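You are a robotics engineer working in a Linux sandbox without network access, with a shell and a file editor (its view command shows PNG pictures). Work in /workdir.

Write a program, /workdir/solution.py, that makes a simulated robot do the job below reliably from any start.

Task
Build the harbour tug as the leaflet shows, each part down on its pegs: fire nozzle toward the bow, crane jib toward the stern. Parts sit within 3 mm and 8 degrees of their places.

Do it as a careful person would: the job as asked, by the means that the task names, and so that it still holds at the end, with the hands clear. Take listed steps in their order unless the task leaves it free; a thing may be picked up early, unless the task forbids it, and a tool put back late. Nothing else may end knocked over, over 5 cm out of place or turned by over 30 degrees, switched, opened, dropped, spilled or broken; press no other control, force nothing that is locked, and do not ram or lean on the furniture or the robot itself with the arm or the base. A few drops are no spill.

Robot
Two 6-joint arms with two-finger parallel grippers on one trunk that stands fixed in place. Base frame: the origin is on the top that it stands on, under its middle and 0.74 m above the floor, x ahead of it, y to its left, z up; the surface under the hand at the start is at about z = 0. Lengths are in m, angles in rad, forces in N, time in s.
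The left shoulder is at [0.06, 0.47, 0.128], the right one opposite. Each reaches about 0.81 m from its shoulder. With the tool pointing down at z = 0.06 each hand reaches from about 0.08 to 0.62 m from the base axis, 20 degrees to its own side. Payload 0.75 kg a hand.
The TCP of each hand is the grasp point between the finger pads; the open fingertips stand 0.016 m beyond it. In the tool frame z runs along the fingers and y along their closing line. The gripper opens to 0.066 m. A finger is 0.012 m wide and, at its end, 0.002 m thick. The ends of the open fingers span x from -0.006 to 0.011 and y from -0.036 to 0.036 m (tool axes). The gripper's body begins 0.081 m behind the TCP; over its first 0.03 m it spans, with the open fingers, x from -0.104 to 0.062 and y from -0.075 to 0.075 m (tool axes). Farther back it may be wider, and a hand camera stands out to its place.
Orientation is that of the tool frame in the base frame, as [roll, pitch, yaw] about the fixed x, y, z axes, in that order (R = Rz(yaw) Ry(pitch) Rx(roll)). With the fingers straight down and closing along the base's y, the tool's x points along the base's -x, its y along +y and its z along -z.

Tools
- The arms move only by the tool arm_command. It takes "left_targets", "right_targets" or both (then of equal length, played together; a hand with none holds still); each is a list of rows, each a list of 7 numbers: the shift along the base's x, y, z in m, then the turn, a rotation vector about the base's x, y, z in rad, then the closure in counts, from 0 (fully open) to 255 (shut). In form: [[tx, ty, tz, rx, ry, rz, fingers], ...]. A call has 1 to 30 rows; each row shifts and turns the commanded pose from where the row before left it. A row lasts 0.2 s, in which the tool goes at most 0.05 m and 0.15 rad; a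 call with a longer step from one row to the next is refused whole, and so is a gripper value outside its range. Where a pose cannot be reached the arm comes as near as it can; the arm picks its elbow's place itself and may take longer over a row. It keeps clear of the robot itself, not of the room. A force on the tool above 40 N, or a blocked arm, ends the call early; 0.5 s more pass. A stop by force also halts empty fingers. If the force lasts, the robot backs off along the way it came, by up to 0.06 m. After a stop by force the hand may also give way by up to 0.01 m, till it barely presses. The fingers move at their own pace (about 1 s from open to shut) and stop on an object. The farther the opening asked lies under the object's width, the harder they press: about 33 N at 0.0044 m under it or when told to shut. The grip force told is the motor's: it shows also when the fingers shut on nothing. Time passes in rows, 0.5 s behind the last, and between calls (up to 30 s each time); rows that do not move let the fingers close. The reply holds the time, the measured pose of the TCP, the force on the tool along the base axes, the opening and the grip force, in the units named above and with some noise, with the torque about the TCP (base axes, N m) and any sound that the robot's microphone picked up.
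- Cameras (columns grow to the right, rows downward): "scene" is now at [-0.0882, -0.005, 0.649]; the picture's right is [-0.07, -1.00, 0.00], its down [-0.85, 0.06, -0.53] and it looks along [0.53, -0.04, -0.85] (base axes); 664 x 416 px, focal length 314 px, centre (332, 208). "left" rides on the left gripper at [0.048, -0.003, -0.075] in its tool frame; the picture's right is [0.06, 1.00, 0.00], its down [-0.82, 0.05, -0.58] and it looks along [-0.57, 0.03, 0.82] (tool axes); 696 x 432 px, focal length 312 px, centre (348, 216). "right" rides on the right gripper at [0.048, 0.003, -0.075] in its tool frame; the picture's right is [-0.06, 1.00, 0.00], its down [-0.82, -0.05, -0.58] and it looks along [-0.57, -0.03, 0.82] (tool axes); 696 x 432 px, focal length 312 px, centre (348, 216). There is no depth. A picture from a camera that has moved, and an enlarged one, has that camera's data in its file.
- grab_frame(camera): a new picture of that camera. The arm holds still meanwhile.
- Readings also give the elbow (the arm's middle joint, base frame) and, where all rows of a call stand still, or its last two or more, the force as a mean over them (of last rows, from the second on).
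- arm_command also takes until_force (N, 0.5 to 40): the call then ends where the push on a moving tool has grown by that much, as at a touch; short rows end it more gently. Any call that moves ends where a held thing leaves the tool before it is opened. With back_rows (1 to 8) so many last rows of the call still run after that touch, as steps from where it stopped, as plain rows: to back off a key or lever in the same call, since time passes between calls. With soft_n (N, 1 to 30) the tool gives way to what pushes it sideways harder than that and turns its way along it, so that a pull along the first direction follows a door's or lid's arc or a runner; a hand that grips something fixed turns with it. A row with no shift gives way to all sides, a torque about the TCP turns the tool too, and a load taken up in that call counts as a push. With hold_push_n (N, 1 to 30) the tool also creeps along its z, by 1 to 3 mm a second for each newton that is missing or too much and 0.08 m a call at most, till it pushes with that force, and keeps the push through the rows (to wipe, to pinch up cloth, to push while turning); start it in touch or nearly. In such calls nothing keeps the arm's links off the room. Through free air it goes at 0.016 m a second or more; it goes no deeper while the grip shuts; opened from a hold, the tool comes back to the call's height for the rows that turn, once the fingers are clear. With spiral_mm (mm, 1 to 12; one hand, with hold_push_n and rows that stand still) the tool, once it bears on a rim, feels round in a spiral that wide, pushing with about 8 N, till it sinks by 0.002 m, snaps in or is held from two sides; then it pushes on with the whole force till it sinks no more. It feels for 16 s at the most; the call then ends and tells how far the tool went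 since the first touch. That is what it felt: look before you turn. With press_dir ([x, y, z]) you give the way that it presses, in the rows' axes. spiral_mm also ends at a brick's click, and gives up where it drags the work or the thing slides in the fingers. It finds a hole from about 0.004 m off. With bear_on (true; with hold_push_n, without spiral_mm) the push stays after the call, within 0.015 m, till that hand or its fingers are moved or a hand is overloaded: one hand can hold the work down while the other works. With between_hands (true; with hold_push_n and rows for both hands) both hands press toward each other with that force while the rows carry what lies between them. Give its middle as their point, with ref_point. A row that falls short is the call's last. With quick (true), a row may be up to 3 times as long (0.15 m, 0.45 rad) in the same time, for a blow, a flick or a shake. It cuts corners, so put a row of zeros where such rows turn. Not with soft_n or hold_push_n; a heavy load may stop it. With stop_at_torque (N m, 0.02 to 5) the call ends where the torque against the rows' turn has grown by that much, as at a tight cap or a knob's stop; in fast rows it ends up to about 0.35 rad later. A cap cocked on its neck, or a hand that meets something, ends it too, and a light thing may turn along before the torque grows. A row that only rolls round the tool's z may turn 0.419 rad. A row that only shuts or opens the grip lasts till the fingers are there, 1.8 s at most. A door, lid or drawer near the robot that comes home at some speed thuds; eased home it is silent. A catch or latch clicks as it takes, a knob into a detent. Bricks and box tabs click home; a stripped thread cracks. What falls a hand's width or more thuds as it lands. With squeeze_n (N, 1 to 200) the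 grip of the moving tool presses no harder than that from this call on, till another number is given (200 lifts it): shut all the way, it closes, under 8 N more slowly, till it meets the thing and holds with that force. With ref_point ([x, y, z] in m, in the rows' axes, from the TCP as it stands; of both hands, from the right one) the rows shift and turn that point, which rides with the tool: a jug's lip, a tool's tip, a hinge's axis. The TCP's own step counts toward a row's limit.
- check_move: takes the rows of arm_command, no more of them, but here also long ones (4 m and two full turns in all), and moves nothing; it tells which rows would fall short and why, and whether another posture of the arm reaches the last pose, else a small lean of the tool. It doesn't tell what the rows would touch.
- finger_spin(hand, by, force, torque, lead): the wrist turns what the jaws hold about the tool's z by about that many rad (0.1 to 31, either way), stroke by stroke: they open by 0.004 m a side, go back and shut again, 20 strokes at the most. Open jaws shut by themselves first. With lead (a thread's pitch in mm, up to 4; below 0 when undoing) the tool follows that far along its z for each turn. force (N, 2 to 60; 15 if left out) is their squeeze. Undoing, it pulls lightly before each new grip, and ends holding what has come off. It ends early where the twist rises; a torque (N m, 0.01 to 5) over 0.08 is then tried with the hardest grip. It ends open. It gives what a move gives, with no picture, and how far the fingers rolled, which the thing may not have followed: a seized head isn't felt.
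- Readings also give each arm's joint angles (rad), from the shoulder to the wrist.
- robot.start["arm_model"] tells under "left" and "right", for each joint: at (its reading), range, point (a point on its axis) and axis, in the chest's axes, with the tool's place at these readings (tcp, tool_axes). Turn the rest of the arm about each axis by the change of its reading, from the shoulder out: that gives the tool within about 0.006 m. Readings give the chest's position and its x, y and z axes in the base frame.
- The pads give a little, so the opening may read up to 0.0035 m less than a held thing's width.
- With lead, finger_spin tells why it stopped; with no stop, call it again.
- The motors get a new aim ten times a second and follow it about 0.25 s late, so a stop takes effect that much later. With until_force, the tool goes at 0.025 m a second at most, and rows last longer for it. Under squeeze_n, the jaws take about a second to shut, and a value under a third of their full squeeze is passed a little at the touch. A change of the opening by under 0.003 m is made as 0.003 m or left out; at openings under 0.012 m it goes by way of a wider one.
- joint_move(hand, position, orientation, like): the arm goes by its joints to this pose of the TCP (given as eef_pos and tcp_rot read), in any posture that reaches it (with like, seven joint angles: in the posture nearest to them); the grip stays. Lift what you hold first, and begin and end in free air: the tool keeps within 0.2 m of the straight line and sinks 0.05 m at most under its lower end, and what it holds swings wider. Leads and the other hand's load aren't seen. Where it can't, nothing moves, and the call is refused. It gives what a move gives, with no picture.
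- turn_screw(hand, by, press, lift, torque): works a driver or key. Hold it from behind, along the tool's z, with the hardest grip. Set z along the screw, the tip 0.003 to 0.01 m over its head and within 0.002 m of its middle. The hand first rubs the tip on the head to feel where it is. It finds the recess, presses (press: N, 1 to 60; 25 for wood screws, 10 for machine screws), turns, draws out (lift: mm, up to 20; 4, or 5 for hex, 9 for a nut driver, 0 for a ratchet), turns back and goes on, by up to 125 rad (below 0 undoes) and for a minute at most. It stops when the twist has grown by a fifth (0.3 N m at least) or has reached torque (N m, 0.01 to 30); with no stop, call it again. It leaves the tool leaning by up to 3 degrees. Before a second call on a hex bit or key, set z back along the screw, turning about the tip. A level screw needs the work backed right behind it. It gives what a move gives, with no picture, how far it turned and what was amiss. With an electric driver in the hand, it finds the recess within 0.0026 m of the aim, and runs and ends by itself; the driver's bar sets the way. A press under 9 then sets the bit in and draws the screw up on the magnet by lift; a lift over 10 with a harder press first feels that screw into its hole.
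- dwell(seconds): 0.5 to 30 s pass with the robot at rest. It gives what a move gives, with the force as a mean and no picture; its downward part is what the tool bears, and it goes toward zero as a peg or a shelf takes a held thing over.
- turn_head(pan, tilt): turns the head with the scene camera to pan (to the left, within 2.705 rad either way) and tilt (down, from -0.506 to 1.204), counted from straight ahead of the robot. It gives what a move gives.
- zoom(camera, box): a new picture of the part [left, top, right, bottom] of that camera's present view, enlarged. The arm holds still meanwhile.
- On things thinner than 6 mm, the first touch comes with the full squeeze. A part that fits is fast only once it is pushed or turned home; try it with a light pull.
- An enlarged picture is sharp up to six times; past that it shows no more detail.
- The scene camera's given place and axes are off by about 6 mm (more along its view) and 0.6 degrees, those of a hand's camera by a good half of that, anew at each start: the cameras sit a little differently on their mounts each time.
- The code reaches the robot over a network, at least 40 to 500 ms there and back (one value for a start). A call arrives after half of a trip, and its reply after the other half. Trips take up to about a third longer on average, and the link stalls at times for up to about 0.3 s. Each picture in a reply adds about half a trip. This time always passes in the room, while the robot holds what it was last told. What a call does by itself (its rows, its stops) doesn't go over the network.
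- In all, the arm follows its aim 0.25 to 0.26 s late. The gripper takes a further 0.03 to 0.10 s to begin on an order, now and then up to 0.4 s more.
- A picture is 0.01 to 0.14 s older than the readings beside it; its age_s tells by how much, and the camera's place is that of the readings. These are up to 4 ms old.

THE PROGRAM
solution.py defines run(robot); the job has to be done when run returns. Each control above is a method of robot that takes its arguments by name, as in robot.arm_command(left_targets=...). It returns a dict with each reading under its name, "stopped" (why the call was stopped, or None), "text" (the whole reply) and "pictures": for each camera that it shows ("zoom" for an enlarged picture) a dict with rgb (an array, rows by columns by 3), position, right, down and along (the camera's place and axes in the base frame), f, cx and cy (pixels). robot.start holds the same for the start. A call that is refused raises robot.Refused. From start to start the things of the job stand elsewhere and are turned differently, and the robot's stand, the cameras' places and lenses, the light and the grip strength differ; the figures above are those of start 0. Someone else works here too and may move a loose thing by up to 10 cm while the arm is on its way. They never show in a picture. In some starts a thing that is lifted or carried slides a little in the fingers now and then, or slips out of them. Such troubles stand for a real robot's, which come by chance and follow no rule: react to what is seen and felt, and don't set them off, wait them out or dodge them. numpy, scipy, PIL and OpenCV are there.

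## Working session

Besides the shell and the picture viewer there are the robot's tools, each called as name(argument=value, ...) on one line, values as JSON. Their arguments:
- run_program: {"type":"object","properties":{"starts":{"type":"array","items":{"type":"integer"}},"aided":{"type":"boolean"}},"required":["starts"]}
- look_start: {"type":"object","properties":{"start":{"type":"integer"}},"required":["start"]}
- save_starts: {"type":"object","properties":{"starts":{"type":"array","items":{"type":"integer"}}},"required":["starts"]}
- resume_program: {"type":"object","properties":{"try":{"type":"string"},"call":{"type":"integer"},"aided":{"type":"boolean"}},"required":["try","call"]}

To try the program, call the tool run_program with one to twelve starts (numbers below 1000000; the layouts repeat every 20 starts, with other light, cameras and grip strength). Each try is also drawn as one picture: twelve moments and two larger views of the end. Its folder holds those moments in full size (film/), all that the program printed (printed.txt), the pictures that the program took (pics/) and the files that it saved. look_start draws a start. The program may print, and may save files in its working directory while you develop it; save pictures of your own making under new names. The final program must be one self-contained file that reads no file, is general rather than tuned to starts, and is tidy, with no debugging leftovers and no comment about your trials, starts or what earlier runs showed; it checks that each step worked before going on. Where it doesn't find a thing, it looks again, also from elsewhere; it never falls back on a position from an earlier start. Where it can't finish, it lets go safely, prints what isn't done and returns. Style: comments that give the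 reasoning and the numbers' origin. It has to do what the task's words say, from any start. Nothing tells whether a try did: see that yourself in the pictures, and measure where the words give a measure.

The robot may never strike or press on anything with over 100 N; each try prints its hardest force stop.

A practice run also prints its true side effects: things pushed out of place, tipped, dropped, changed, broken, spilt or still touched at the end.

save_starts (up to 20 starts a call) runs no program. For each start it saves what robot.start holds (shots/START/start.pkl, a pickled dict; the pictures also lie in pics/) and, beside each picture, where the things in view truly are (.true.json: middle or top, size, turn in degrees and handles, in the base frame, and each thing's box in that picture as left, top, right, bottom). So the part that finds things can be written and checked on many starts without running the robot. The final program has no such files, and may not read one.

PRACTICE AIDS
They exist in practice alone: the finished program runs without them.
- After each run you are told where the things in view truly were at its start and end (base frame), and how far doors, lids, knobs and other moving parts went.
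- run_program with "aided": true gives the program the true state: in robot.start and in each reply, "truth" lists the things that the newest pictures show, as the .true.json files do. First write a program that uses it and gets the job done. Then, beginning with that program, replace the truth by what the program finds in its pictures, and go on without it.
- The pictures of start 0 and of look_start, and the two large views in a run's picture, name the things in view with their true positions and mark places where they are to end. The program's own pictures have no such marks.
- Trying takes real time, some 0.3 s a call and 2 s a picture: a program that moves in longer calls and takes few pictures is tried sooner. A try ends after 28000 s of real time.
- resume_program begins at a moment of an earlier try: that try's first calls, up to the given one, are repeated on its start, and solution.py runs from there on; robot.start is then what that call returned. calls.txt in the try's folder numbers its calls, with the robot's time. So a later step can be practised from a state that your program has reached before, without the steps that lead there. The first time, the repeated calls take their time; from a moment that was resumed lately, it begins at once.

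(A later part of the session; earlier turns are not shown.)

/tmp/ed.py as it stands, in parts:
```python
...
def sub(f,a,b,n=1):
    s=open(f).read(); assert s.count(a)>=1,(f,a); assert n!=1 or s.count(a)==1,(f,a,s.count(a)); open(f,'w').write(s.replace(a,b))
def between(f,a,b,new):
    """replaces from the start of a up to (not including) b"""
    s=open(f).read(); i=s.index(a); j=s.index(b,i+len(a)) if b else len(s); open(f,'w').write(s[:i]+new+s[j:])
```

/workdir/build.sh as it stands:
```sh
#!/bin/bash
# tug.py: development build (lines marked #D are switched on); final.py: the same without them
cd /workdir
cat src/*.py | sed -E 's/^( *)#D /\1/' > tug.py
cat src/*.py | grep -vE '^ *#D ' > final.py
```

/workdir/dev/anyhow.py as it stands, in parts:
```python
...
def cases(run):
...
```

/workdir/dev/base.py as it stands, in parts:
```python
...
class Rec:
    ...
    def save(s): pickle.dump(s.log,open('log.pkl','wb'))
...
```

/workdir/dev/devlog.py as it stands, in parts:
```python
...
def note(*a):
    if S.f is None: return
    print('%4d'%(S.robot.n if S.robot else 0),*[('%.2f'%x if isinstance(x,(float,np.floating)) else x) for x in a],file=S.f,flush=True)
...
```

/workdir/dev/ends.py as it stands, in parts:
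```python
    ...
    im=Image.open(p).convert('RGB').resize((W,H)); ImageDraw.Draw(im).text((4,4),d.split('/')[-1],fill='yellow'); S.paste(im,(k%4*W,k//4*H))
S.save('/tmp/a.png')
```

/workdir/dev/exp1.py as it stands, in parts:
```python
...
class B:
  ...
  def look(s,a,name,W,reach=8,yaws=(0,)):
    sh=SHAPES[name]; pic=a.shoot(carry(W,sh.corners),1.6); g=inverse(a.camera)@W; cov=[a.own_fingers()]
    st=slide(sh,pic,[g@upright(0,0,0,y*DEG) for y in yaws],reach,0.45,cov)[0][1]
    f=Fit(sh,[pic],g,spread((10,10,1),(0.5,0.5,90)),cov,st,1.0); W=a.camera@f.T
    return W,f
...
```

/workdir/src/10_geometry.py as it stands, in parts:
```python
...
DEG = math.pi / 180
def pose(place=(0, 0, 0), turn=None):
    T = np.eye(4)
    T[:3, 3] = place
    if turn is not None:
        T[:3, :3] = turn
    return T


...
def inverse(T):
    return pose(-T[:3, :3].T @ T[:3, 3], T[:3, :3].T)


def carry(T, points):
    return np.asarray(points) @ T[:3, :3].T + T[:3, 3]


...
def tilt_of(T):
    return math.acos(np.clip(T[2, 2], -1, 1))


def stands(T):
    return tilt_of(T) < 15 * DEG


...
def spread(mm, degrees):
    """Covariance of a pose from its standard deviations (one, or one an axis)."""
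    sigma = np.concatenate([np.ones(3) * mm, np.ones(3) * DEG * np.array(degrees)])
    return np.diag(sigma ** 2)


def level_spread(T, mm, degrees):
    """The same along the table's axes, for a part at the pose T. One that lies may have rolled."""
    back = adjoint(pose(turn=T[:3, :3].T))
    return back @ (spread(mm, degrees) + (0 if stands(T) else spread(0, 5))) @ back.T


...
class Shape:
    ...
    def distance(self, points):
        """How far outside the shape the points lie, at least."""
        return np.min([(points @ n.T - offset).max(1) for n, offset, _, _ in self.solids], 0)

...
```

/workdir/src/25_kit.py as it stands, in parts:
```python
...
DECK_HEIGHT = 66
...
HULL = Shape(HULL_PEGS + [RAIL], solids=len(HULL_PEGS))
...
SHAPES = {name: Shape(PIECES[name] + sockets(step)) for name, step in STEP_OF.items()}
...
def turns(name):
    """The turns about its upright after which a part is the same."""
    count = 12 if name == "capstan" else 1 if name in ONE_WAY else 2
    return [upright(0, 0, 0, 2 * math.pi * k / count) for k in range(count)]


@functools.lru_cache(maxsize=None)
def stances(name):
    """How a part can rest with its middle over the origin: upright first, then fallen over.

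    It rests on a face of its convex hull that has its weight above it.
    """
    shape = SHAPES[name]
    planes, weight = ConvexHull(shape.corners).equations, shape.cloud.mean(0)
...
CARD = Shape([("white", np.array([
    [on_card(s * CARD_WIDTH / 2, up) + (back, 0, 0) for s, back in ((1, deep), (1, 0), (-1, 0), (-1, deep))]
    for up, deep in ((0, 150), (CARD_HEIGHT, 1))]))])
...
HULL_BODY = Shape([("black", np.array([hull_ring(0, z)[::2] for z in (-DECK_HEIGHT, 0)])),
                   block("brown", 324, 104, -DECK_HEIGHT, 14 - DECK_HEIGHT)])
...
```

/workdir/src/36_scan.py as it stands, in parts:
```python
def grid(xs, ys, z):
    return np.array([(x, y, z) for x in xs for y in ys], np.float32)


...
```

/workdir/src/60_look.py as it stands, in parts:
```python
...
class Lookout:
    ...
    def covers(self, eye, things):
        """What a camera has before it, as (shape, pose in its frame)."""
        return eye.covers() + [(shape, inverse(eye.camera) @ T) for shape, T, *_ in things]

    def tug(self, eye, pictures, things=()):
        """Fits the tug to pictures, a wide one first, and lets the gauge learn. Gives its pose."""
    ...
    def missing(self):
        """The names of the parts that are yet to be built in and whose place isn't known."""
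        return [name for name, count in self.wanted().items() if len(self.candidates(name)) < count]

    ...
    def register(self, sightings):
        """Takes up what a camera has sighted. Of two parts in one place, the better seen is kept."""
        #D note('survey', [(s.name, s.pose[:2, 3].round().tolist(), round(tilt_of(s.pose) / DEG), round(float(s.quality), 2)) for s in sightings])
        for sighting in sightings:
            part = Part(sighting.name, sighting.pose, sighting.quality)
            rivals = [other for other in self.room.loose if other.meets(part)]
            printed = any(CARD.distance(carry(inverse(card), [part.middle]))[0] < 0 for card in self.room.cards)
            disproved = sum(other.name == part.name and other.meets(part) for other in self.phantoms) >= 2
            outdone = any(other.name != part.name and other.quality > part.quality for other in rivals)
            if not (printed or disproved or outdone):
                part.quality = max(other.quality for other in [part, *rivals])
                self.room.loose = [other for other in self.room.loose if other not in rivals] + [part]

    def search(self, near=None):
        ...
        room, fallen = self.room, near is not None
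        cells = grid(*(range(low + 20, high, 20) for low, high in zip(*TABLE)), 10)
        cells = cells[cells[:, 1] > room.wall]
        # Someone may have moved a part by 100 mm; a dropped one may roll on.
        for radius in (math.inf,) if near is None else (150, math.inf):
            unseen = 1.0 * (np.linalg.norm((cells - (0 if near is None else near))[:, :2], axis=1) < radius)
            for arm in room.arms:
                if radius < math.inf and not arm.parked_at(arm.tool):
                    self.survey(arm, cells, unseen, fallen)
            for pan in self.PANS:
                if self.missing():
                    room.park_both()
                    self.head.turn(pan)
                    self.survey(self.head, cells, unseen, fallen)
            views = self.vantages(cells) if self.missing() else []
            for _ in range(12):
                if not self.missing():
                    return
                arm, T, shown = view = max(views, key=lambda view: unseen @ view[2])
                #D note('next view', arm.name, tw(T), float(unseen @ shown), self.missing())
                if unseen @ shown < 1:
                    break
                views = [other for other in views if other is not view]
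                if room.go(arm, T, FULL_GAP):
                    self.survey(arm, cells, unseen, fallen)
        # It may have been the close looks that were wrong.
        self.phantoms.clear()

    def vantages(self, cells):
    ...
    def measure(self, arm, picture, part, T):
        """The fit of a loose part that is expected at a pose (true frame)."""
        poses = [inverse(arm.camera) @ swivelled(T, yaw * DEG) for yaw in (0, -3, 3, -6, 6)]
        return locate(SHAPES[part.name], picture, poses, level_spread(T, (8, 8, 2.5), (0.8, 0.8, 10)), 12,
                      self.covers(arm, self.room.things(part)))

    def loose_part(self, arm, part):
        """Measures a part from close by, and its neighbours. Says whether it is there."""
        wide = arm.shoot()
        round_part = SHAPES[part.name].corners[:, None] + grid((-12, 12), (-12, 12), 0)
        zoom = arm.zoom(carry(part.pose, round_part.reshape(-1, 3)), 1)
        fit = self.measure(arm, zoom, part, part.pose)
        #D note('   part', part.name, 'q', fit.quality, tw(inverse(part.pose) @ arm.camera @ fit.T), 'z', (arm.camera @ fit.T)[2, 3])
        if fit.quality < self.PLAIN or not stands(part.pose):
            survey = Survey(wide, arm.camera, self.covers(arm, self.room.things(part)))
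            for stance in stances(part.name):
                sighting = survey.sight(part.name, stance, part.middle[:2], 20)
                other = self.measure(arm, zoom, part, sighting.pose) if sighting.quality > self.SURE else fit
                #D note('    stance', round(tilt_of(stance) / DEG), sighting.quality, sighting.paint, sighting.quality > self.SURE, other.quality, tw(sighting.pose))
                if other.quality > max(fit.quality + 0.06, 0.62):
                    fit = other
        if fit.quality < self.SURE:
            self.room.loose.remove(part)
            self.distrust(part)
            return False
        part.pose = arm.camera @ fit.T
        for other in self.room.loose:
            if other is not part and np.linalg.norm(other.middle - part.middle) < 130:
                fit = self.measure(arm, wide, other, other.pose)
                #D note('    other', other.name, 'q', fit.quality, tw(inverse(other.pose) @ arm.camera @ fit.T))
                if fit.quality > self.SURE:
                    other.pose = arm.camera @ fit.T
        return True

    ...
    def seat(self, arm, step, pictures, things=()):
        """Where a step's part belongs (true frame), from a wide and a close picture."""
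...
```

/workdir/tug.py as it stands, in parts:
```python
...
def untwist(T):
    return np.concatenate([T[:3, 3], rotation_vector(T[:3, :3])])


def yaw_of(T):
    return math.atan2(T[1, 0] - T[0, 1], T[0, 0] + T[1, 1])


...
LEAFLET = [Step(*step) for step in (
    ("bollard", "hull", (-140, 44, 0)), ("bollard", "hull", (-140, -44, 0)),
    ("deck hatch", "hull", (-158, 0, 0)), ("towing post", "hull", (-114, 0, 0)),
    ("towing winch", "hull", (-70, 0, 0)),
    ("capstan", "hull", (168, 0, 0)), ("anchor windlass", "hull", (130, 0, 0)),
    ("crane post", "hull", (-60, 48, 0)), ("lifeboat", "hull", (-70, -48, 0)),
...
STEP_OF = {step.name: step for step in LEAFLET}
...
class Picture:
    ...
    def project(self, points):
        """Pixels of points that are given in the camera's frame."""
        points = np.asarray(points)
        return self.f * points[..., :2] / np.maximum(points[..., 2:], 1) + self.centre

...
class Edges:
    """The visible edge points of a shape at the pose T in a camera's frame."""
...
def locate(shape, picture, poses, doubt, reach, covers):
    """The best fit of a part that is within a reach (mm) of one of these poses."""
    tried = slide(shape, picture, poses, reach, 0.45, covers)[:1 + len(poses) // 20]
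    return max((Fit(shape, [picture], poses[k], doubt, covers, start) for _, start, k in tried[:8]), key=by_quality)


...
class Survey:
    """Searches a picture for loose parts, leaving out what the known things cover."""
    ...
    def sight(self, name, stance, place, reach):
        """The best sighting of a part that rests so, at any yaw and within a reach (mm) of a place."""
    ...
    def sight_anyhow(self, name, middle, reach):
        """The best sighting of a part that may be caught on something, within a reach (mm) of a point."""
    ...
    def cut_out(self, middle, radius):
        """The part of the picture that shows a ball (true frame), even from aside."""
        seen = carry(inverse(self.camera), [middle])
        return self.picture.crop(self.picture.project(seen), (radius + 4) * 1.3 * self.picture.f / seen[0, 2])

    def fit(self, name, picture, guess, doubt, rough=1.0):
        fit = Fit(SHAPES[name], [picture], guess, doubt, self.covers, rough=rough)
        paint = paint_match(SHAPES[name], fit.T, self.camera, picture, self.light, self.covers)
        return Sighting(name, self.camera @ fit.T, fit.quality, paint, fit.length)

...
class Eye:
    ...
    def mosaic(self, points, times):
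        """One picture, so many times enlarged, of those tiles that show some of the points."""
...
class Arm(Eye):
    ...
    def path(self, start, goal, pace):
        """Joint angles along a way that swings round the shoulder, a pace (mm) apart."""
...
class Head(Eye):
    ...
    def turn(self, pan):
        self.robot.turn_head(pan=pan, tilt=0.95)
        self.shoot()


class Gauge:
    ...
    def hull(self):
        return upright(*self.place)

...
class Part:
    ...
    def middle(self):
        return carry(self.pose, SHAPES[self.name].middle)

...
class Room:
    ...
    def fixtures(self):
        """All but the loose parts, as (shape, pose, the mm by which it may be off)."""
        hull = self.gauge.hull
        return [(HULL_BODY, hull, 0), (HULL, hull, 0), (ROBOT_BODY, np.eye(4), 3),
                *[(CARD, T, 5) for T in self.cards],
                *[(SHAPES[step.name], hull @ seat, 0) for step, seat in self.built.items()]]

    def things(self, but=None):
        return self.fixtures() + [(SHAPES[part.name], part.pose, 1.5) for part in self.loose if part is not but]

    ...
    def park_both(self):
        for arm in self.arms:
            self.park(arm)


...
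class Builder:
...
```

```bash
cd /workdir && cat src/45_gauge.py; grep -n "^def \|^class " src/10_geometry.py src/30_vision.py src/36_scan.py; sed -n '/^def spread/,/^class /p' src/10_geometry.py | head -70; cat dev/ed.py dev/relook.py
```

```text
class Head(Eye):
    """The scene camera."""

    name = "scene"
    TIMES, RANGE = 4, 1200

    def __init__(self, robot):
        self.robot = robot
        self.wide = Picture(robot.start["pictures"]["scene"])
        self.errors = np.zeros(6)

    @property
    def camera(self):
        return self.wide.read @ twist(self.errors)

    def turn(self, pan):
        self.robot.turn_head(pan=pan, tilt=0.95)
        self.shoot()


class Gauge:
    """A Kalman filter that uses the hull as a gauge for both arms and the head.

    Each sight of the hull tells where it stands and how far the joints and
    cameras read off.
    """

    def __init__(self, left, right, head):
        self.state = np.zeros(34)
        left.errors, right.errors, head.errors, self.place = np.split(self.state, [12, 24, 30])
        self.place[2] = DECK_HEIGHT
        arm = [1.2 * DEG] * 3 + [2.5 * DEG] * 3 + [1.0] * 3 + [0.3 * DEG] * 3
        self.doubt = np.diag(np.array(arm + arm + [5, 5, 8] + [0.6 * DEG] * 3 + [0, 0, 0.1, 0]) ** 2)

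    @property
    def hull(self):
        return upright(*self.place)

    def loosen(self, mm, degrees):
        """Allows for the hull having been pushed about this much."""
        for k, sigma in ((30, mm), (31, mm), (33, degrees * DEG)):
            self.doubt[k, k] += sigma ** 2

    def expect(self, eye, slack):
        """The hull's pose in a camera's frame, its covariance and its slopes to the state.

        The slack (mm) is what constant errors don't explain of the camera's place.
        """
        guess = inverse(eye.camera) @ self.hull
        slopes = np.zeros((6, len(self.state)))
        for k in range(len(self.state)):
            self.state[k] += 1e-4
            slopes[:, k] = untwist(inverse(guess) @ inverse(eye.camera) @ self.hull) / 1e-4
            self.state[k] -= 1e-4
        shift = adjoint(inverse(guess))
        return guess, slopes @ self.doubt @ slopes.T + shift @ spread(slack, slack / 3) @ shift.T, slopes

    def learn(self, expected, fit):
        guess, doubt, slopes = expected
        gain = self.doubt @ slopes.T @ np.linalg.inv(doubt)
        self.state += gain @ untwist(inverse(guess) @ fit.T)
        self.doubt -= gain @ (doubt - fit.doubt) @ gain.T


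src/10_geometry.py:9:def pose(place=(0, 0, 0), turn=None):
src/10_geometry.py:17:def rotation(vector):
src/10_geometry.py:21:def rotation_vector(R):
src/10_geometry.py:25:def upright(x, y, z, yaw=0.0):
src/10_geometry.py:29:def raised(T, height):
src/10_geometry.py:33:def inverse(T):
src/10_geometry.py:37:def carry(T, points):
src/10_geometry.py:41:def twist(step):
src/10_geometry.py:46:def untwist(T):
src/10_geometry.py:50:def yaw_of(T):
src/10_geometry.py:54:def tilt_of(T):
src/10_geometry.py:58:def stands(T):
src/10_geometry.py:62:def swivelled(T, yaw):
src/10_geometry.py:67:def wrap(angle):
src/10_geometry.py:71:def unit(v):
src/10_geometry.py:76:def apart(A, B, mm, degrees):
src/10_geometry.py:82:def spread(mm, degrees):
src/10_geometry.py:88:def level_spread(T, mm, degrees):
src/10_geometry.py:94:def adjoint(T):
src/10_geometry.py:106:def rounded(length, width, radius, z):
src/10_geometry.py:118:def loft(paint, rings, at=(0, 0, 0)):
src/10_geometry.py:123:def block(paint, length, width, z0, z1, radius=0, bevel=0, at=(0, 0, 0)):
src/10_geometry.py:131:def lathe(paint, profile, at=(0, 0, 0), axis=(0, 0, 1), facets=16):
src/10_geometry.py:140:class Shape:
src/30_vision.py:5:class Picture:
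src/30_vision.py:61:def stitch(wide, tiles):
src/30_vision.py:73:def hidden_by(things, points, margin):
src/30_vision.py:82:class Edges:
src/36_scan.py:1:def grid(xs, ys, z):
src/36_scan.py:5:def scan(level, picture, camera, inner, outer, places, yaws):
src/36_scan.py:22:def peaks(scores, places, distance):
src/36_scan.py:30:def scan_for_hull(picture, camera):
src/36_scan.py:41:def scan_for_cards(picture, camera):
src/36_scan.py:50:def scan_for_wall(picture, camera):
def spread(mm, degrees):
    """Covariance of a pose from its standard deviations (one, or one an axis)."""
    sigma = np.concatenate([np.ones(3) * mm, np.ones(3) * DEG * np.array(degrees)])
    return np.diag(sigma ** 2)


def level_spread(T, mm, degrees):
    """The same along the table's axes, for a part at the pose T. One that lies may have rolled."""
    back = adjoint(pose(turn=T[:3, :3].T))
    return back @ (spread(mm, degrees) + (0 if stands(T) else spread(0, 5))) @ back.T


def adjoint(T):
    """Takes a small twist from the frame that T carries into the outer one."""
    A = np.zeros((6, 6))
    A[:3, :3] = A[3:, 3:] = T[:3, :3]
    A[:3, 3:] = np.cross(T[:3, 3], T[:3, :3].T).T
    return A


# --------------------------------------------------------------------------
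# Shapes: every piece is a skin over a stack of rings.
# --------------------------------------------------------------------------

def rounded(length, width, radius, z):
    """A level ring: a rectangle whose corners are arcs of four facets."""
    if radius == 0:
        return np.array([[sx * length / 2, sy * width / 2, z]
                         for sx, sy in ((1, 1), (-1, 1), (-1, -1), (1, -1))])
    return np.array([
        [sx * (length / 2 - radius) + radius * math.cos(a),
         sy * (width / 2 - radius) + radius * math.sin(a), z]
        for k, (sx, sy) in enumerate(((1, 1), (-1, 1), (-1, -1), (1, -1)))
        for a in (k + np.arange(5) / 4) * math.pi / 2])


def loft(paint, rings, at=(0, 0, 0)):
    """Rings are (length, width, corner radius, z), from the bottom up."""
    return paint, np.array([rounded(*ring) for ring in rings]) + at


def block(paint, length, width, z0, z1, radius=0, bevel=0, at=(0, 0, 0)):
    rings = [(length, width, radius, z0), (length, width, radius, z1 - bevel)]
    if bevel:
        rings.append((length - 2 * bevel, width - 2 * bevel,
                      radius and max(radius - bevel, 0.2), z1))
    return loft(paint, rings, at)


def lathe(paint, profile, at=(0, 0, 0), axis=(0, 0, 1), facets=16):
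    """A turned piece; the profile is (radius, distance along the axis)."""
    axis = unit(axis)
    u = unit(np.cross((0, 1, 0) if abs(axis[1]) < 0.9 else (0, 0, 1), axis))
    angles = (np.arange(facets)[:, None] + 0.5) * 2 * math.pi / facets
    circle = np.cos(angles) * u + np.sin(angles) * np.cross(axis, u)
    return paint, np.array([r * circle + h * axis + at for r, h in profile])


class Shape:
import re
def sub(f,a,b,n=1):
    s=open(f).read(); assert s.count(a)>=1,(f,a); assert n!=1 or s.count(a)==1,(f,a,s.count(a)); open(f,'w').write(s.replace(a,b))
def between(f,a,b,new):
    """replaces from the start of a up to (not including) b"""
    s=open(f).read(); i=s.index(a); j=s.index(b,i+len(a)) if b else len(s); open(f,'w').write(s[:i]+new+s[j:])
"""runs the present close look on saved states: relook.py run [calls]"""
import sys,pickle,time; sys.path[:0]=['/workdir','/workdir/dev']
import replay, devlog, io
from tug import *
run=sys.argv[1]; only=[int(a) for a in sys.argv[2:] if a!='-v']
r=replay.Replay(run,notes=False)
for d in pickle.load(open(f'/workdir/looks/{run}.pkl','rb')):
    if only and d['n']+2 not in only: continue
    r.n=0; b=Builder(r); r.n=d['n']; b.gauge.state[:]=d['state']; arm=next(a for a in b.arms if a.name==d['side']); arm.joints,arm.mount,arm.gap=d['joints'],d['mount'],d['gap']
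    b.room.cards,b.room.wall=d['cards'],d['wall']; b.room.loose=[Part(*p) for p in d['loose']]; b.room.built={Step(*s):T for s,T in d['built']}
    part=b.room.loose[d['k']]; before=part.pose; devlog.S.f=f=io.StringIO(); t=time.process_time()
    ok=b.look.loose_part(arm,part); L=[l for l in f.getvalue().split('\n') if 'other' not in l]
    changed=ok!=d['ok'] or ok and apart(part.pose,d['after'],2,3)
    if len(L)>2 or changed:
        qs=[l.split() for l in L[1:-1]]
        print(run,L[0][:34],'tilt %.0f'%(tilt_of(before)/DEG),'|',' '.join('%s:%s/%s%s'%(q[2],q[3],q[4],'>'+q[6] if q[5]=='True' else '') for q in qs),'| %.1fs'%(time.process_time()-t),'CHANGED ok %s tilt %.0f'%(ok,tilt_of(part.pose)/DEG) if changed else '',flush=True)
```

```bash
cd /workdir && cat dev/mock.py; ls runs | tail -40 | tr '\n' ' '; cat dev/notes.sh
```

```text
"""planner test without the simulator: exact kinematics, true poses"""
import sys,json,glob,pickle,time; sys.path[:0]=['/workdir','/workdir/dev']
import devlog, tug
from tug import *
V=np.load('/workdir/dev/selfcol.npy')
def cyl(X,R,H):
    a=np.hypot(X[...,0],X[...,1])-R; b=X[...,2]-H
    return np.hypot(a.clip(min=0),b.clip(min=0))+np.minimum(np.maximum(a,b),0)
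def meets(arm,T):
    S=V[2:].reshape(-1,4); X=carry(T,S[:,:3]); Y=X-(*arm.shoulder[:2],0)
    return (np.minimum(cyl(Y,*V[:2]),cyl(Y,102,8))-S[:,3]).min()<2
class Bot:
    class Refused(Exception): pass
    def __init__(s): s.start=pickle.load(open('/workdir/shots/0/start.pkl','rb')); s.n=0; s.asked=0
def send(a,aims,rest=2):
    a.robot.n+=1; a.gap=np.interp(-a.closure,-np.array(a.CLOSURES),a.GAPS)
    if a.closure==255: a.gap=a.robot.width-0.7
def follow(a,steps,touch):
    a.joints=steps[-1]; a.aim=a.forward(a.joints); send(a,[])
    if touch and a.load: 
        floor=a.robot.floor; h=(a.tool@a.load.pose)[2,3]
        if h<floor: a.joints=a.joints_for(raised(a.tool,floor-h))
def refusals(a,poses,gap,alone=False):
    a.robot.asked+=1; st=a.steps(poses,35)
    return [len(st)-1-k for k,q in enumerate(st) if meets(a,a.forward(q)) or q[4]>2.199]
Arm.send,Arm.follow,Arm.refusals=send,follow,refusals
def layout(s):
    f=glob.glob(f'/workdir/rooms/{s}.pkl')
    if f: return pickle.load(open(f[0],'rb'))
    things={}
    for f in glob.glob(f'/workdir/shots/{s}/pics/*.true.json'):
        for t in json.load(open(f))['things']: things[(t['name'],round(t['centre'][0],2),round(t['centre'][1],2))]=t
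    loose=[]
    for t in things.values():
        T=upright(*np.array(t['centre'][:2])*1000,0,t['yaw']*DEG)
        if t['name']=='tug hull': hull=raised(T,66)
        elif t['name'] in SHAPES: loose.append((t['name'],T@pose(-SHAPES[t['name']].middle*(1,1,0))))
    x=max(492,max(T[0,3] for _,T in loose if abs(T[1,3])<450)+30)
    return dict(hull=hull,loose=loose,cards=[upright(x,y,0) for y in (-285,210)],wall=min(-600,min(T[1,3] for _,T in loose)-60))
def make(room):
    bot=Bot(); devlog.S.robot=bot; b=Builder(bot); b.gauge.place[:]=*room['hull'][:3,3],yaw_of(room['hull'])
    b.room.cards,b.room.wall=room['cards'],room['wall']; b.room.loose=[Part(n,T.copy()) for n,T in room['loose']]
    for a in b.arms: a.joints=a.joints_for(a.rest); a.aim=a.rest; a.adrift=False
    b.look.loose_part=lambda arm,part:True; b.look.load=lambda *a:None
    def search(near): raise Impasse('search')
    b.look.search=search
    take,sd=b.take,b.set_down
    def take2(pick):
        bot.width=pick.hold.width; bot.picks.append(pick); take(pick)
    def sd2(*a): bot.floor=0; sd(*a)
    def aim(arm,step): seat=b.gauge.hull@b.room.seat(step); bot.floor=seat[2,3]; return seat
    def check(arm,step): b.room.built[step]=b.room.seat(step)
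    b.take,b.set_down,b.aim,b.check=take2,sd2,aim,check; bot.picks=[]
    return bot,b
def test(s,room):
    bot,b=make(room); t=time.process_time(); out=[]
    for step in LEAFLET:
        if not any(p.name==step.name for p in b.room.loose): b.room.built[step]=b.room.seat(step); continue
        n=len(bot.picks); ok=b.persist(b.do,step)
        P=bot.picks[n:]
        if not ok: out.append('FAILED '+step.name+str([p.pose[:2,3].round() for p in b.room.loose if p.name==step.name])); b.room.built[step]=b.room.seat(step); b.room.loose.remove(next(p for p in b.room.loose if p.name==step.name)) if any(p.name==step.name for p in b.room.loose) else 0; [setattr(a,'load',None) for a in b.arms]
        elif len(P)>1 or P[0].cost>3: out.append(step.name+':'+'>'.join('%s%.1f%s'%(p.arm.name[0],p.cost,'*' if p.hold.shut is not None else '') for p in P))
    print(s,'cpu %.0f moves %d asks %d'%(time.process_time()-t,bot.n,bot.asked),'; '.join(out),flush=True)
if __name__=='__main__':
    if '-v' in sys.argv: devlog.S.f=sys.stdout
    for s in [int(a) for a in sys.argv[1:] if a!='-v']: test(s,layout(s))
022_start50 022_start53 022_start56 022_start64 023_start76 023_start77 023_start78 023_start79 023_start82 023_start84 023_start87 023_start88 023_start90 023_start91 023_start93 023_start94 024_start101 024_start103 024_start104 024_start109 024_start110 024_start111 024_start112 024_start116 024_start117 024_start119 024_start131 024_start139 025_start140 025_start141 025_start142 025_start143 025_start144 025_start145 025_start146 025_start147 025_start148 025_start149 025_start150 025_start151 #!/bin/bash
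# notes of a run without routes and stop dumps: notes.sh run from to
grep -E '^ *[0-9]+ ' runs/$1/notes.txt | grep -v "   route\|    other" | awk -v a=${2:-0} -v b=${3:-99999} '$1>=a && $1<=b' | sed -E 's/np.float(64|32)//g; s/array//g; s/  +/ /g' | cut -c1-${4:-200}
```

```bash
cd /workdir && cat > /tmp/e.py <<'EOF'
import sys; sys.path[:0]=['/workdir/dev']
from ed import *
f='src/25_kit.py'
sub(f,'''@functools.lru_cache(maxsize=None)
def attitudes(name):
    """All ways to turn a part about its middle, 15 degrees apart: its axis runs over a Fibonacci sphere."""
    angles = [(k * 137.5 * DEG, math.acos(1 - (k + 0.5) / 90), spin * DEG)
              for k in range(180) for spin in range(0, 360 // len(turns(name)), 15)]
    return [pose(turn=R) @ pose(-SHAPES[name].middle) for R in Rotation.from_euler("ZYZ", angles).as_matrix()]
''','''def caught(name, T):
    """Whether a part at this pose lies on something or leans against it, rather than resting on the table."""
    likest = max(T[2, :3] @ (stance @ turn)[2, :3] for stance in stances(name) for turn in turns(name))
    return likest < math.cos(10 * DEG) or carry(T, SHAPES[name].corners)[:, 2].min() > 8


def attitudes(name):
    """All ways to turn a part about its middle, 15 degrees apart: its axis runs over a Fibonacci sphere.

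    The sphere is turned at random, so that a second search tries the ways in between.
    """
    angles = [(k * 137.5 * DEG, math.acos(1 - (k + 0.5) / 90), spin * DEG)
              for k in range(180) for spin in range(0, 360 // len(turns(name)), 15)]
    return [pose(turn=R) @ pose(-SHAPES[name].middle)
            for R in (Rotation.random() * Rotation.from_euler("ZYZ", angles)).as_matrix()]
''')
f='src/60_look.py'
sub(f,'''            printed = any(CARD.distance(carry(inverse(card), [part.middle]))[0] < 0 for card in self.room.cards)
''','''            # What seems to lie inside a leaflet is printed on it, and what lies in a built part is that part.
            inside = any(shape.distance(carry(inverse(T), [part.middle]))[0] < 0
                         for shape, T, _ in self.room.fixtures() if shape is not HULL_BODY)
''')
sub(f,'if not (printed or disproved or outdone):','if not (inside or disproved or outdone):')
sub(f,'''                    self.survey(arm, cells, unseen, fallen)
        # It may have been the close looks that were wrong.
        self.phantoms.clear()
''','''                    self.survey(arm, cells, unseen, fallen)
            if radius < math.inf and self.missing():
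                self.search_anyhow(near)
        # It may have been the close looks that were wrong.
        self.phantoms.clear()

    def search_anyhow(self, near):
        """Looks with the head for a fallen part that is caught on the tug, or leans against something."""
        self.room.park_both()
        self.head.turn(math.atan2(near[1], near[0]))
        places, round_it = grid([near[0]], [near[1]], 20), grid(*[range(-200, 201, 50)] * 2, 0)
        if np.linalg.norm((near - self.gauge.hull[:3, 3])[:2]) < HULL.radius + 100:
            places = np.vstack([places + (0, 0, DECK_HEIGHT), places])
        picture = self.head.mosaic((places[:, None] + round_it).reshape(-1, 3), self.head.TIMES)
        survey = Survey(picture, self.head.camera, self.covers(self.head, self.room.fixtures()))
        for place in places:
            sightings = [survey.sight_anyhow(name, place, 130) for name in self.missing()]
            #D note('anyhow', place, [(s.name, tw(s.pose), s.quality, s.paint, s.length) for s in sightings])
            self.register([sighting for sighting in sightings if sighting.good])
''')
sub(f,'''        return locate(SHAPES[part.name], picture, poses, level_spread(T, (8, 8, 2.5), (0.8, 0.8, 10)), 12,
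                      self.covers(arm, self.room.things(part)))
''','''        doubt = spread(6, 6) if caught(part.name, T) else level_spread(T, (8, 8, 2.5), (0.8, 0.8, 10))
        return locate(SHAPES[part.name], picture, poses, doubt, 12, self.covers(arm, self.room.things(part)))
''')
between(f,'''        if fit.quality < self.PLAIN or not stands(part.pose):''','''                if other.quality > max(fit.quality + 0.06, 0.62):''','''        upset = not stands(part.pose) or caught(part.name, part.pose)
        if fit.quality < self.PLAIN or upset:
            survey = Survey(wide, arm.camera, self.covers(arm, self.room.things(part)))
            sightings = [survey.sight(part.name, stance, part.middle[:2], 20) for stance in stances(part.name)]
            if upset:
                sightings.append(survey.sight_anyhow(part.name, part.middle, 20))
            for sighting in sightings:
                other = self.measure(arm, zoom, part, sighting.pose) if sighting.quality > self.SURE else fit
                #D note('    stance', round(tilt_of(sighting.pose) / DEG), sighting.quality, sighting.paint, sighting.quality > self.SURE, other.quality, tw(sighting.pose))
''')
EOF
./py /tmp/e.py && ./build.sh && sed -n '/^def grid/,/^$/p' src/36_scan.py; sed -n '/^class Shape/,$p' src/10_geometry.py; sed -n 1,80p src/30_vision.py
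```

```text
def grid(xs, ys, z):
    return np.array([(x, y, z) for x in xs for y in ys], np.float32)

class Shape:
    """The edges, faces and convex solids of a list of (paint, rings) pieces.

    With `solids`, only so many of the first pieces hide what is behind them.
    """

    def __init__(self, pieces, solids=None):
        self.pieces = pieces
        ends, sides, quads, normals, paints = [], [], [], [], []
        self.solids = []
        first = 0
        for number, (paint, rings) in enumerate(pieces):
            levels, n = rings.shape[:2]
            ahead = np.roll(rings, -1, axis=1)
            walls = np.stack([rings[:-1], ahead[:-1], ahead[1:], rings[1:]], 2)
            # Each cap is a fan of triangles, kept as quads with a double corner.
            low, high = (np.broadcast_to(r.mean(0), r.shape) for r in rings[[0, -1]])
            faces = np.concatenate([np.stack([low, low, ahead[0], rings[0]], 1)[None], walls,
                                    np.stack([rings[-1], ahead[-1], high, high], 1)[None]])
            normal = unit(np.cross(faces[:, :, 2] - faces[:, :, 0], faces[:, :, 3] - faces[:, :, 1]))
            index = first + np.arange((levels + 1) * n).reshape(levels + 1, n)
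            ends += [np.stack([rings, ahead], 2), np.stack([rings[:-1], rings[1:]], 2)]
            sides += [np.stack([index[:-1], index[1:]], 2),
                      np.stack([np.roll(index, 1, axis=1), index], 2)[1:-1]]
            quads.append(faces.reshape(-1, 4, 3))
            normals.append(normal.reshape(-1, 3))
            paints += [PAINT_INDEX[paint]] * index.size
            first += index.size
            if solids is None or number < solids:
                self._cut_into_solids(rings, faces, normal)
        self.ends = np.concatenate([e.reshape(-1, 2, 3) for e in ends])
        self.sides = np.concatenate([s.reshape(-1, 2) for s in sides])
        self.quads = np.concatenate(quads)
        self.normals = np.concatenate(normals)
        self.paints = np.array(paints)
        self.middles = self.quads.mean(1)
        a, b = self.sides.T
        self.convex = np.sum((self.middles[b] - self.middles[a]) * self.normals[a], 1) < 1e-6
        # Facets of a round piece meet at 22.5 degrees and are shaded smoothly.
        self.sharp = np.sum(self.normals[a] * self.normals[b], 1) < math.cos(27 * DEG)
        self.narrow = np.linalg.norm(self.quads[:, 3] - self.quads[:, 0], axis=1) < 1.2
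        self.corners = np.concatenate([rings.reshape(-1, 3) for _, rings in pieces])
        self.low, self.high = self.corners.min(0), self.corners.max(0)
        self.middle = (self.low + self.high) / 2
        self.radius = np.linalg.norm(self.corners - self.middle, axis=1).max()

    def _cut_into_solids(self, rings, faces, normal):
        """Cuts a piece at its waists, so that each length of it is convex."""
        middle = faces[:, 0].mean(1)
        waists = [k for k in range(1, len(rings) - 1)
                  if (middle[k + 1] - middle[k]) @ normal[k, 0] > 1e-6]
        cuts = [0] + waists + [len(rings) - 1]
        for lo, hi in zip(cuts, cuts[1:]):
            n = np.concatenate([normal[lo + 1:hi + 1].reshape(-1, 3), normal[[0, -1], 0]])
            points = rings[lo:hi + 1].reshape(-1, 3)
            centre = points.mean(0)
            self.solids.append((n, (points @ n.T).max(0), centre,
                                np.linalg.norm(points - centre, axis=1).max()))

    def hides(self, eye, points, margin=-0.05):
        """Which points lie behind or in this shape, grown by the margin.

        The default shrinks it a hair, so that it doesn't hide its own edges.
        """
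        hidden = np.zeros(len(points), bool)
        rays = points - eye
        length = np.linalg.norm(rays, axis=1)
        for n, offset, centre, radius in self.solids:
            to = centre - eye
            along = np.minimum(rays @ to / length, length)
            miss = to @ to - 2 * along * (rays @ to) / length + along ** 2
            near = np.flatnonzero((miss < (radius + 2 * abs(margin)) ** 2) & ~hidden)
            if len(near):
                rate = rays[near] @ n.T
                rate[np.abs(rate) < 1e-9] = 1e-9
                t = (offset + margin - n @ eye) / rate
                enter = np.where(rate < 0, t, 0).max(1)
                hidden[near] = enter < np.where(rate > 0, t, 1).min(1).clip(max=1)
        return hidden

    def distance(self, points):
        """How far outside the shape the points lie, at least."""
        return np.min([(points @ n.T - offset).max(1) for n, offset, _, _ in self.solids], 0)

    def cloud(self):
        """Points all over the shape: 3 mm apart on a part, more on larger things."""
        spacing = max(3, self.radius / 25)
        points = []
        for a, b, c, d in self.quads:
            s, t = (np.linspace(0, 1, 2 + int(np.linalg.norm(side, axis=1).max() / spacing))
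                    for side in ((b - a, c - d), (d - a, c - b)))
            s, t = s[:, None], t[:, None, None]
            points.append(((1 - t) * (a + s * (b - a)) + t * (d + s * (c - d))).reshape(-1, 3))
        points = np.vstack(points)
        return points[np.unique((points / spacing * 1.5).round(), axis=0, return_index=True)[1]]

    def outline(self, eye, step):
        """Points, about a step apart, on the edges that face the eye.

        Gives the points, their edges, their places along these (0 to 1), the
        face on the inner side of each, and whether they are on a silhouette.
        """
        front = np.sum((eye - self.middles) * self.normals, 1) > 0
        a, b = front[self.sides].T
        rim = (a != b) & self.convex
        # A bevel's faint inner edge would be drawn to the silhouette beside it.
        doubled = self.narrow & (np.bincount(self.sides[rim].ravel(), minlength=len(front)) > 0)
        edges = np.flatnonzero(rim | (a & b & self.sharp & ~doubled[self.sides].any(1)))
        span = self.ends[edges, 1] - self.ends[edges, 0]
        sight = unit(self.ends[edges, 0] - eye)
        seen = np.linalg.norm(np.cross(span, sight), axis=1)
        total = np.cumsum(seen)
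        marks = np.arange(step / 2, total[-1], step)
        k = np.searchsorted(total, marks)
        share = 1 - (total[k] - marks) / seen[k]
        edge = edges[k]
        points = self.ends[edge, 0] + share[:, None] * span[k]
        face = np.where(a[edge], *self.sides[edge].T)
        return points, edge, share, face, rim[edge]

    def surface(self, eye, count):
        """About so many points, spread evenly over the faces that the eye sees."""
        q = self.quads
        area = np.linalg.norm(np.cross(q[:, 2] - q[:, 0], q[:, 3] - q[:, 1]), axis=1)
        seen = area * np.sum(unit(eye - self.middles) * self.normals, 1).clip(min=0)
        total = np.cumsum(seen)
        k = np.arange(count) + 0.5
        face = np.searchsorted(total, k / count * total[-1])
        # The R2 low-discrepancy sequence, kept a little off the faces' borders.
        s, t = (0.1 + 0.8 * (k * c % 1)[:, None] for c in (0.7548777, 0.5698403))
        q = q[face]
        points = (1 - t) * ((1 - s) * q[:, 0] + s * q[:, 1]) + t * ((1 - s) * q[:, 3] + s * q[:, 2])
        return points, face


# --------------------------------------------------------------------------
# Vision: shapes are fitted to pictures by their edges.
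# --------------------------------------------------------------------------

class Picture:
    """A picture with its lens; `read` is the camera's pose as the robot gives it."""

    def __init__(self, data):
        self.rgb = np.asarray(data["rgb"], np.uint8)
        self.f = float(data["f"])
        # The robot counts from the picture's corner, arrays from a pixel's middle.
        self.centre = np.array([data["cx"], data["cy"]], float) - 0.5
        self.size = np.array(self.rgb.shape[1::-1])
        axes = np.array([data["right"], data["down"], data["along"]], float).T
        self.read = pose(1000 * np.array(data["position"]), Rotation.from_matrix(axes).as_matrix())
        self._blurred = {}

    def project(self, points):
        """Pixels of points that are given in the camera's frame."""
        points = np.asarray(points)
        return self.f * points[..., :2] / np.maximum(points[..., 2:], 1) + self.centre

    def ray(self, pixel):
        return np.append((np.asarray(pixel) - self.centre) / self.f, 1)

    def inside(self, pixels, border=2):
        return np.all((pixels >= border) & (pixels <= self.size - 1 - border), axis=-1)

    def box_round(self, points, border):
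        """A box of this picture's shape round the points; zooms are sharp up to six times."""
        pixels = self.project(points).clip(0, self.size) + 0.5
        low, high = pixels.min(0), pixels.max(0)
        half = self.size / 2 * np.clip(border * np.max((high - low) / self.size), 1 / 6, 1)
        middle = np.clip((low + high) / 2, half, self.size - half)
        return np.concatenate([middle - half, middle + half]).tolist()

    def with_pixels(self, rgb, corner):
        """The same view with other pixels, whose top left is this pixel here."""
        other = copy.copy(self)
        other.rgb, other.size, other._blurred = rgb, np.array(rgb.shape[1::-1]), {}
        other.centre = self.centre - corner
        return other

    def crop(self, pixels, border):
        low = (pixels.min(0) - border).clip(0, self.size - 8).astype(int)
        high = (pixels.max(0) + border).clip(low + 8, self.size).astype(int)
        return self.with_pixels(self.rgb[low[1]:high[1], low[0]:high[0]], low)

    def blurred(self, blur):
        blur = round(max(blur, 0.5) * 4) / 4
        if blur not in self._blurred:
            self._blurred[blur] = cv2.GaussianBlur(self.rgb.astype(np.float32), (0, 0), blur)
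        return self._blurred[blur]

    def colours(self, pixels, blur):
        """The colours at a 2-D array of pixels, blurred by so many pixels."""
        return cv2.remap(self.blurred(blur), pixels.astype(np.float32), None,
                         cv2.INTER_LINEAR, borderMode=cv2.BORDER_REPLICATE)


def stitch(wide, tiles):
    """Joins enlarged tiles of a wide picture, each brought to that one's exposure."""
    corners = np.array([tiles[0].centre - tile.centre for tile in tiles]).round().astype(int)
    low = corners.min(0)
    rgb = np.zeros((*(corners.max(0) - low + tiles[0].size)[::-1], 3), np.uint8)
    for tile, (u, v) in zip(tiles, corners - low):
        same = wide.crop(wide.project([tile.ray((0, 0)) * 9, tile.ray(tile.size) * 9]), 0)
        gain = same.rgb.mean((0, 1)) / tile.rgb.mean((0, 1))
        rgb[v:v + tile.size[1], u:u + tile.size[0]] = (tile.rgb * gain + 0.5).clip(max=255)
    return tiles[0].with_pixels(rgb, low)


def hidden_by(things, points, margin):
    """Which points (camera frame) the things, each a (shape, pose), cover."""
    hidden = np.zeros(len(points), bool)
    for shape, T in things:
        back = inverse(T)
        hidden |= shape.hides(back[:3, 3], carry(back, points), margin)
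    return hidden
```

```bash
cd /workdir && cat > /tmp/e.py <<'EOF'
import sys; sys.path[:0]=['/workdir/dev']
from ed import *
f='src/60_look.py'
between(f,'''            # What seems to lie inside a leaflet''','''            disproved =''','''            printed = any(CARD.distance(carry(inverse(card), [part.middle]))[0] < 0 for card in self.room.cards)
            cloud = carry(inverse(self.gauge.hull) @ part.pose, SHAPES[part.name].cloud)
            built_in = np.mean(self.room.tug().distance(cloud) < 2.5) > 0.7
''')
sub(f,'if not (inside or disproved or outdone):','if not (printed or built_in or disproved or outdone):')
EOF
./py /tmp/e.py && ./build.sh && cat > dev/anyhow2.py <<'EOF'
"""search_anyhow on saved head pictures: the topmost built part as lost (should be found), and the next one (should not be found on the tug)"""
import sys,pickle,time,re; sys.path[:0]=['/workdir','/workdir/dev']
runs=sys.argv[1:]; sys.argv=sys.argv[:1]
from anyhow import *
for run in runs:
    for r,room,k,name,wide,M,i in cases(run):
        b=Builder(r); b.gauge.place[:]=*room['hull'][:3,3],yaw_of(room['hull']); b.room.cards=room['cards']; head=b.look.head; head.wide=wide
        for st in LEAFLET[:k]: b.room.built[st]=b.room.seat(st)
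        try: b.look.tug(head,[wide])
        except Mishap: print(run,i,'no tug'); continue
        true=b.gauge.hull@b.room.built[STEP_OF[name]]; mid=carry(true,SHAPES[name].middle)
        px=M.project(carry(inverse(head.camera),[mid]))
        if not M.inside(px,60)[0] or M.rgb[int(px[0,1]),int(px[0,0])].max()==0: continue
        b.room.park_both=lambda:None; head.turn=lambda p:None; head.mosaic=lambda *a:M
        nxt=[s.name for s in LEAFLET[k:] if s.name in ('wheelhouse','roof','mast')][:1]
        for lost in nxt+[name]:
            if lost==name: b.room.built.pop(STEP_OF[name])
            b.room.loose=[]; b.look.missing=lambda:[] if b.room.loose else [lost]
            devlog.S.robot=r; import io; devlog.S.f=f=io.StringIO()
            t=time.process_time(); b.look.search_anyhow(np.append(mid[:2]+rng.normal(0,40,2),200))
            qs=[re.findall(r"([\d.]+)\)?, (?:np.float\d+\()?([\d.]+)\)?, ([\d.]+)\)\]",l) for l in f.getvalue().split('\n') if 'anyhow' in l]
            out=''
            for p in b.room.loose:
                if lost==name:
                    e=min((untwist(inverse(true@turn)@p.pose) for turn in turns(name)),key=lambda e:np.linalg.norm(e[3:])); out='err %s %s'%(e[:3].round(1),(e[3:]/DEG).round(1))
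                else: out='at %s tilt %.0f; known %s'%(p.middle.round(),tilt_of(p.pose)/DEG,[T[:2,3].round() for n,T in room['loose'] if n==lost])
            print(run,i,'LOST' if lost==name else 'absent',lost,[tuple(round(float(x),2) for x in q[0]) for q in qs if q],out,'%.0fs'%(time.process_time()-t),flush=True)
EOF
(timeout 550 ./py dev/anyhow2.py 025_start142 025_start148 022_start48 023_start77 > /tmp/o1 2>&1 &) ; timeout 550 ./py dev/anyhow2.py 022_start43 022_start45 022_start56 > /tmp/o2 2>&1; sleep 5; cat /tmp/o1 /tmp/o2
```

```text
025_start142 574 absent wheelhouse [] at [105.   4.  18.] tilt 2; known [array([105.,   3.])] 22s
025_start142 574 LOST deckhouse [(0.71, 0.82, 1290.0)] err [ 0.2 -0.2  1. ] [ 0.4 -0.4 -0.4] 13s
025_start142 617 absent wheelhouse [] at [223. -26. 133.] tilt 147; known [array([105.,   3.])] 13s
025_start142 617 LOST deckhouse [(0.74, 0.83, 1252.0)] err [-0.  -0.3  1.2] [ 0.5  0.  -0.1] 14s
025_start142 749 absent wheelhouse []  24s
022_start43 842 absent roof []  14s
022_start43 842 LOST wheelhouse [] err [-0.1 -0.4  1. ] [0.1 0.2 0.2] 12s
022_start45 1112 absent mast []  18s
022_start45 1112 LOST roof [] err [ 0.1 -0.   1.3] [ 0.3  0.3 -0. ] 8s
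022_start56 1291 absent mast []  20s
022_start56 1291 LOST roof [] err [0.7 0.7 1.8] [-0.3  0.   0.1] 10s
```

```bash
cd /workdir && sleep 60; cat /tmp/o1; pgrep -af anyhow2; cat dev/devlog.py | head -30; sed -i 's|qs=\[re.findall.*|qs=[re.sub(r"np.float\\d+\|array\|\\s+"," ",l)[-150:] for l in f.getvalue().split("\\n") if "anyhow" in l]|; s|\[tuple(round(float(x),2) for x in q\[0\]) for q in qs if q\]|qs|' dev/anyhow2.py
```

```text
025_start142 574 absent wheelhouse [] at [105.   4.  18.] tilt 2; known [array([105.,   3.])] 22s
025_start142 574 LOST deckhouse [(0.71, 0.82, 1290.0)] err [ 0.2 -0.2  1. ] [ 0.4 -0.4 -0.4] 13s
025_start142 617 absent wheelhouse [] at [223. -26. 133.] tilt 147; known [array([105.,   3.])] 13s
025_start142 617 LOST deckhouse [(0.74, 0.83, 1252.0)] err [-0.  -0.3  1.2] [ 0.5  0.  -0.1] 14s
025_start142 749 absent wheelhouse []  24s
025_start142 749 LOST deckhouse [(0.71, 0.83, 1284.0)] err [ 0.2 -0.3  1.3] [ 0.4 -0.2 -0.3] 14s
025_start142 787 absent wheelhouse [] at [105.   4.  16.] tilt 0; known [array([105.,   3.])] 14s
025_start142 787 LOST deckhouse [(0.74, 0.83, 1249.0)] err [-0.1 -0.2  1.1] [ 0.5  0.  -0.1] 15s
025_start142 919 absent wheelhouse [] at [105.   4.  17.] tilt 1; known [array([105.,   3.])] 13s
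025_start142 919 LOST deckhouse [(0.71, 0.82, 1288.0)] err [ 0.3 -0.2  1. ] [ 0.4 -0.4 -0.3] 14s
11336 timeout 550 ./py dev/anyhow2.py 025_start142 025_start148 022_start48 023_start77
import numpy as np, math, time, pickle
from scipy.spatial.transform import Rotation
np.set_printoptions(suppress=True,precision=2,linewidth=200)
class S: f=None; robot=None; t0=time.time(); kept=[]
def tw(T): return np.r_[T[:3,3],Rotation.from_matrix(T[:3,:3]).as_rotvec()*180/math.pi]
def note(*a):
    if S.f is None: return
    print('%4d'%(S.robot.n if S.robot else 0),*[('%.2f'%x if isinstance(x,(float,np.floating)) else x) for x in a],file=S.f,flush=True)
def keep(kind,**kw):
    if S.robot: S.kept.append(dict(kind=kind,n=S.robot.n,**kw))
```

```bash
cd /workdir && cat > /tmp/t.py <<'EOF'
import sys; sys.path[:0]=['/workdir','/workdir/dev']; sys.argv=sys.argv[:1]
from anyhow import *
for r,room,k,name,wide,M,i in cases('025_start142'):
    if i!=617: continue
    b=Builder(r); b.gauge.place[:]=*room['hull'][:3,3],yaw_of(room['hull']); b.room.cards=room['cards']; head=b.look.head; head.wide=wide
    for st in LEAFLET[:k]: b.room.built[st]=b.room.seat(st)
    b.look.tug(head,[wide]); true=b.gauge.hull@b.room.built[STEP_OF[name]]; mid=carry(true,SHAPES[name].middle)
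    S=Survey(M,head.camera,b.look.covers(head,b.room.fixtures()))
    pic=S.cut_out(mid,110); im=cv2.resize(pic.rgb,None,fx=2,fy=2,interpolation=cv2.INTER_CUBIC)
    for t in range(4):
        s=S.sight_anyhow('wheelhouse',np.append(mid[:2]+(60,-60),86),130); print(s.quality,s.paint,s.length,s.good,devlog.tw(s.pose),flush=True)
        e=Edges(SHAPES['wheelhouse'],inverse(head.camera)@s.pose,pic,1,[])
        for u,v in e.pixels*2+0.5: cv2.circle(im,(int(u),int(v)),1,[(255,0,0),(0,255,0),(0,0,255),(255,0,255)][t],-1)
    Image.fromarray(im).save('/tmp/a.png')
EOF
./py /tmp/t.py; cat /tmp/o1 | tail -n +11
```

```text
0.5244137632021278 0.7034222992968222 251.7278417121126 False [ 358.01  -41.87  172.31 -167.54   -0.59  -65.05]
0.480013831474492 0.004230286265983033 43.555962433647984 False [ 279.65 -123.16   47.58  -18.85  -36.06   -1.11]
0.5250772433852536 0.7030514517944012 251.7278417121126 False [ 356.03  -41.86  174.55 -167.78   -0.44  -65.11]
0.14420018824218733 0.0 5.1242308745468215 False [263.19 -23.03  66.78 101.64 106.49  48.56]
025_start142 957 absent wheelhouse [] at [105.   4.  16.] tilt 0; known [array([105.,   3.])] 26s
025_start142 957 LOST deckhouse [(0.74, 0.83, 1250.0)] err [-0.1 -0.2  1.1] [ 0.5  0.  -0.1] 16s
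025_start148 783 absent roof [] at [530. -53.   8.] tilt 0; known [array([499., -44.])] 9s
025_start148 783 LOST wheelhouse [] err [  0.1 -10.5  50.1] [-110.6 -111.3  -24.8] 11s
```

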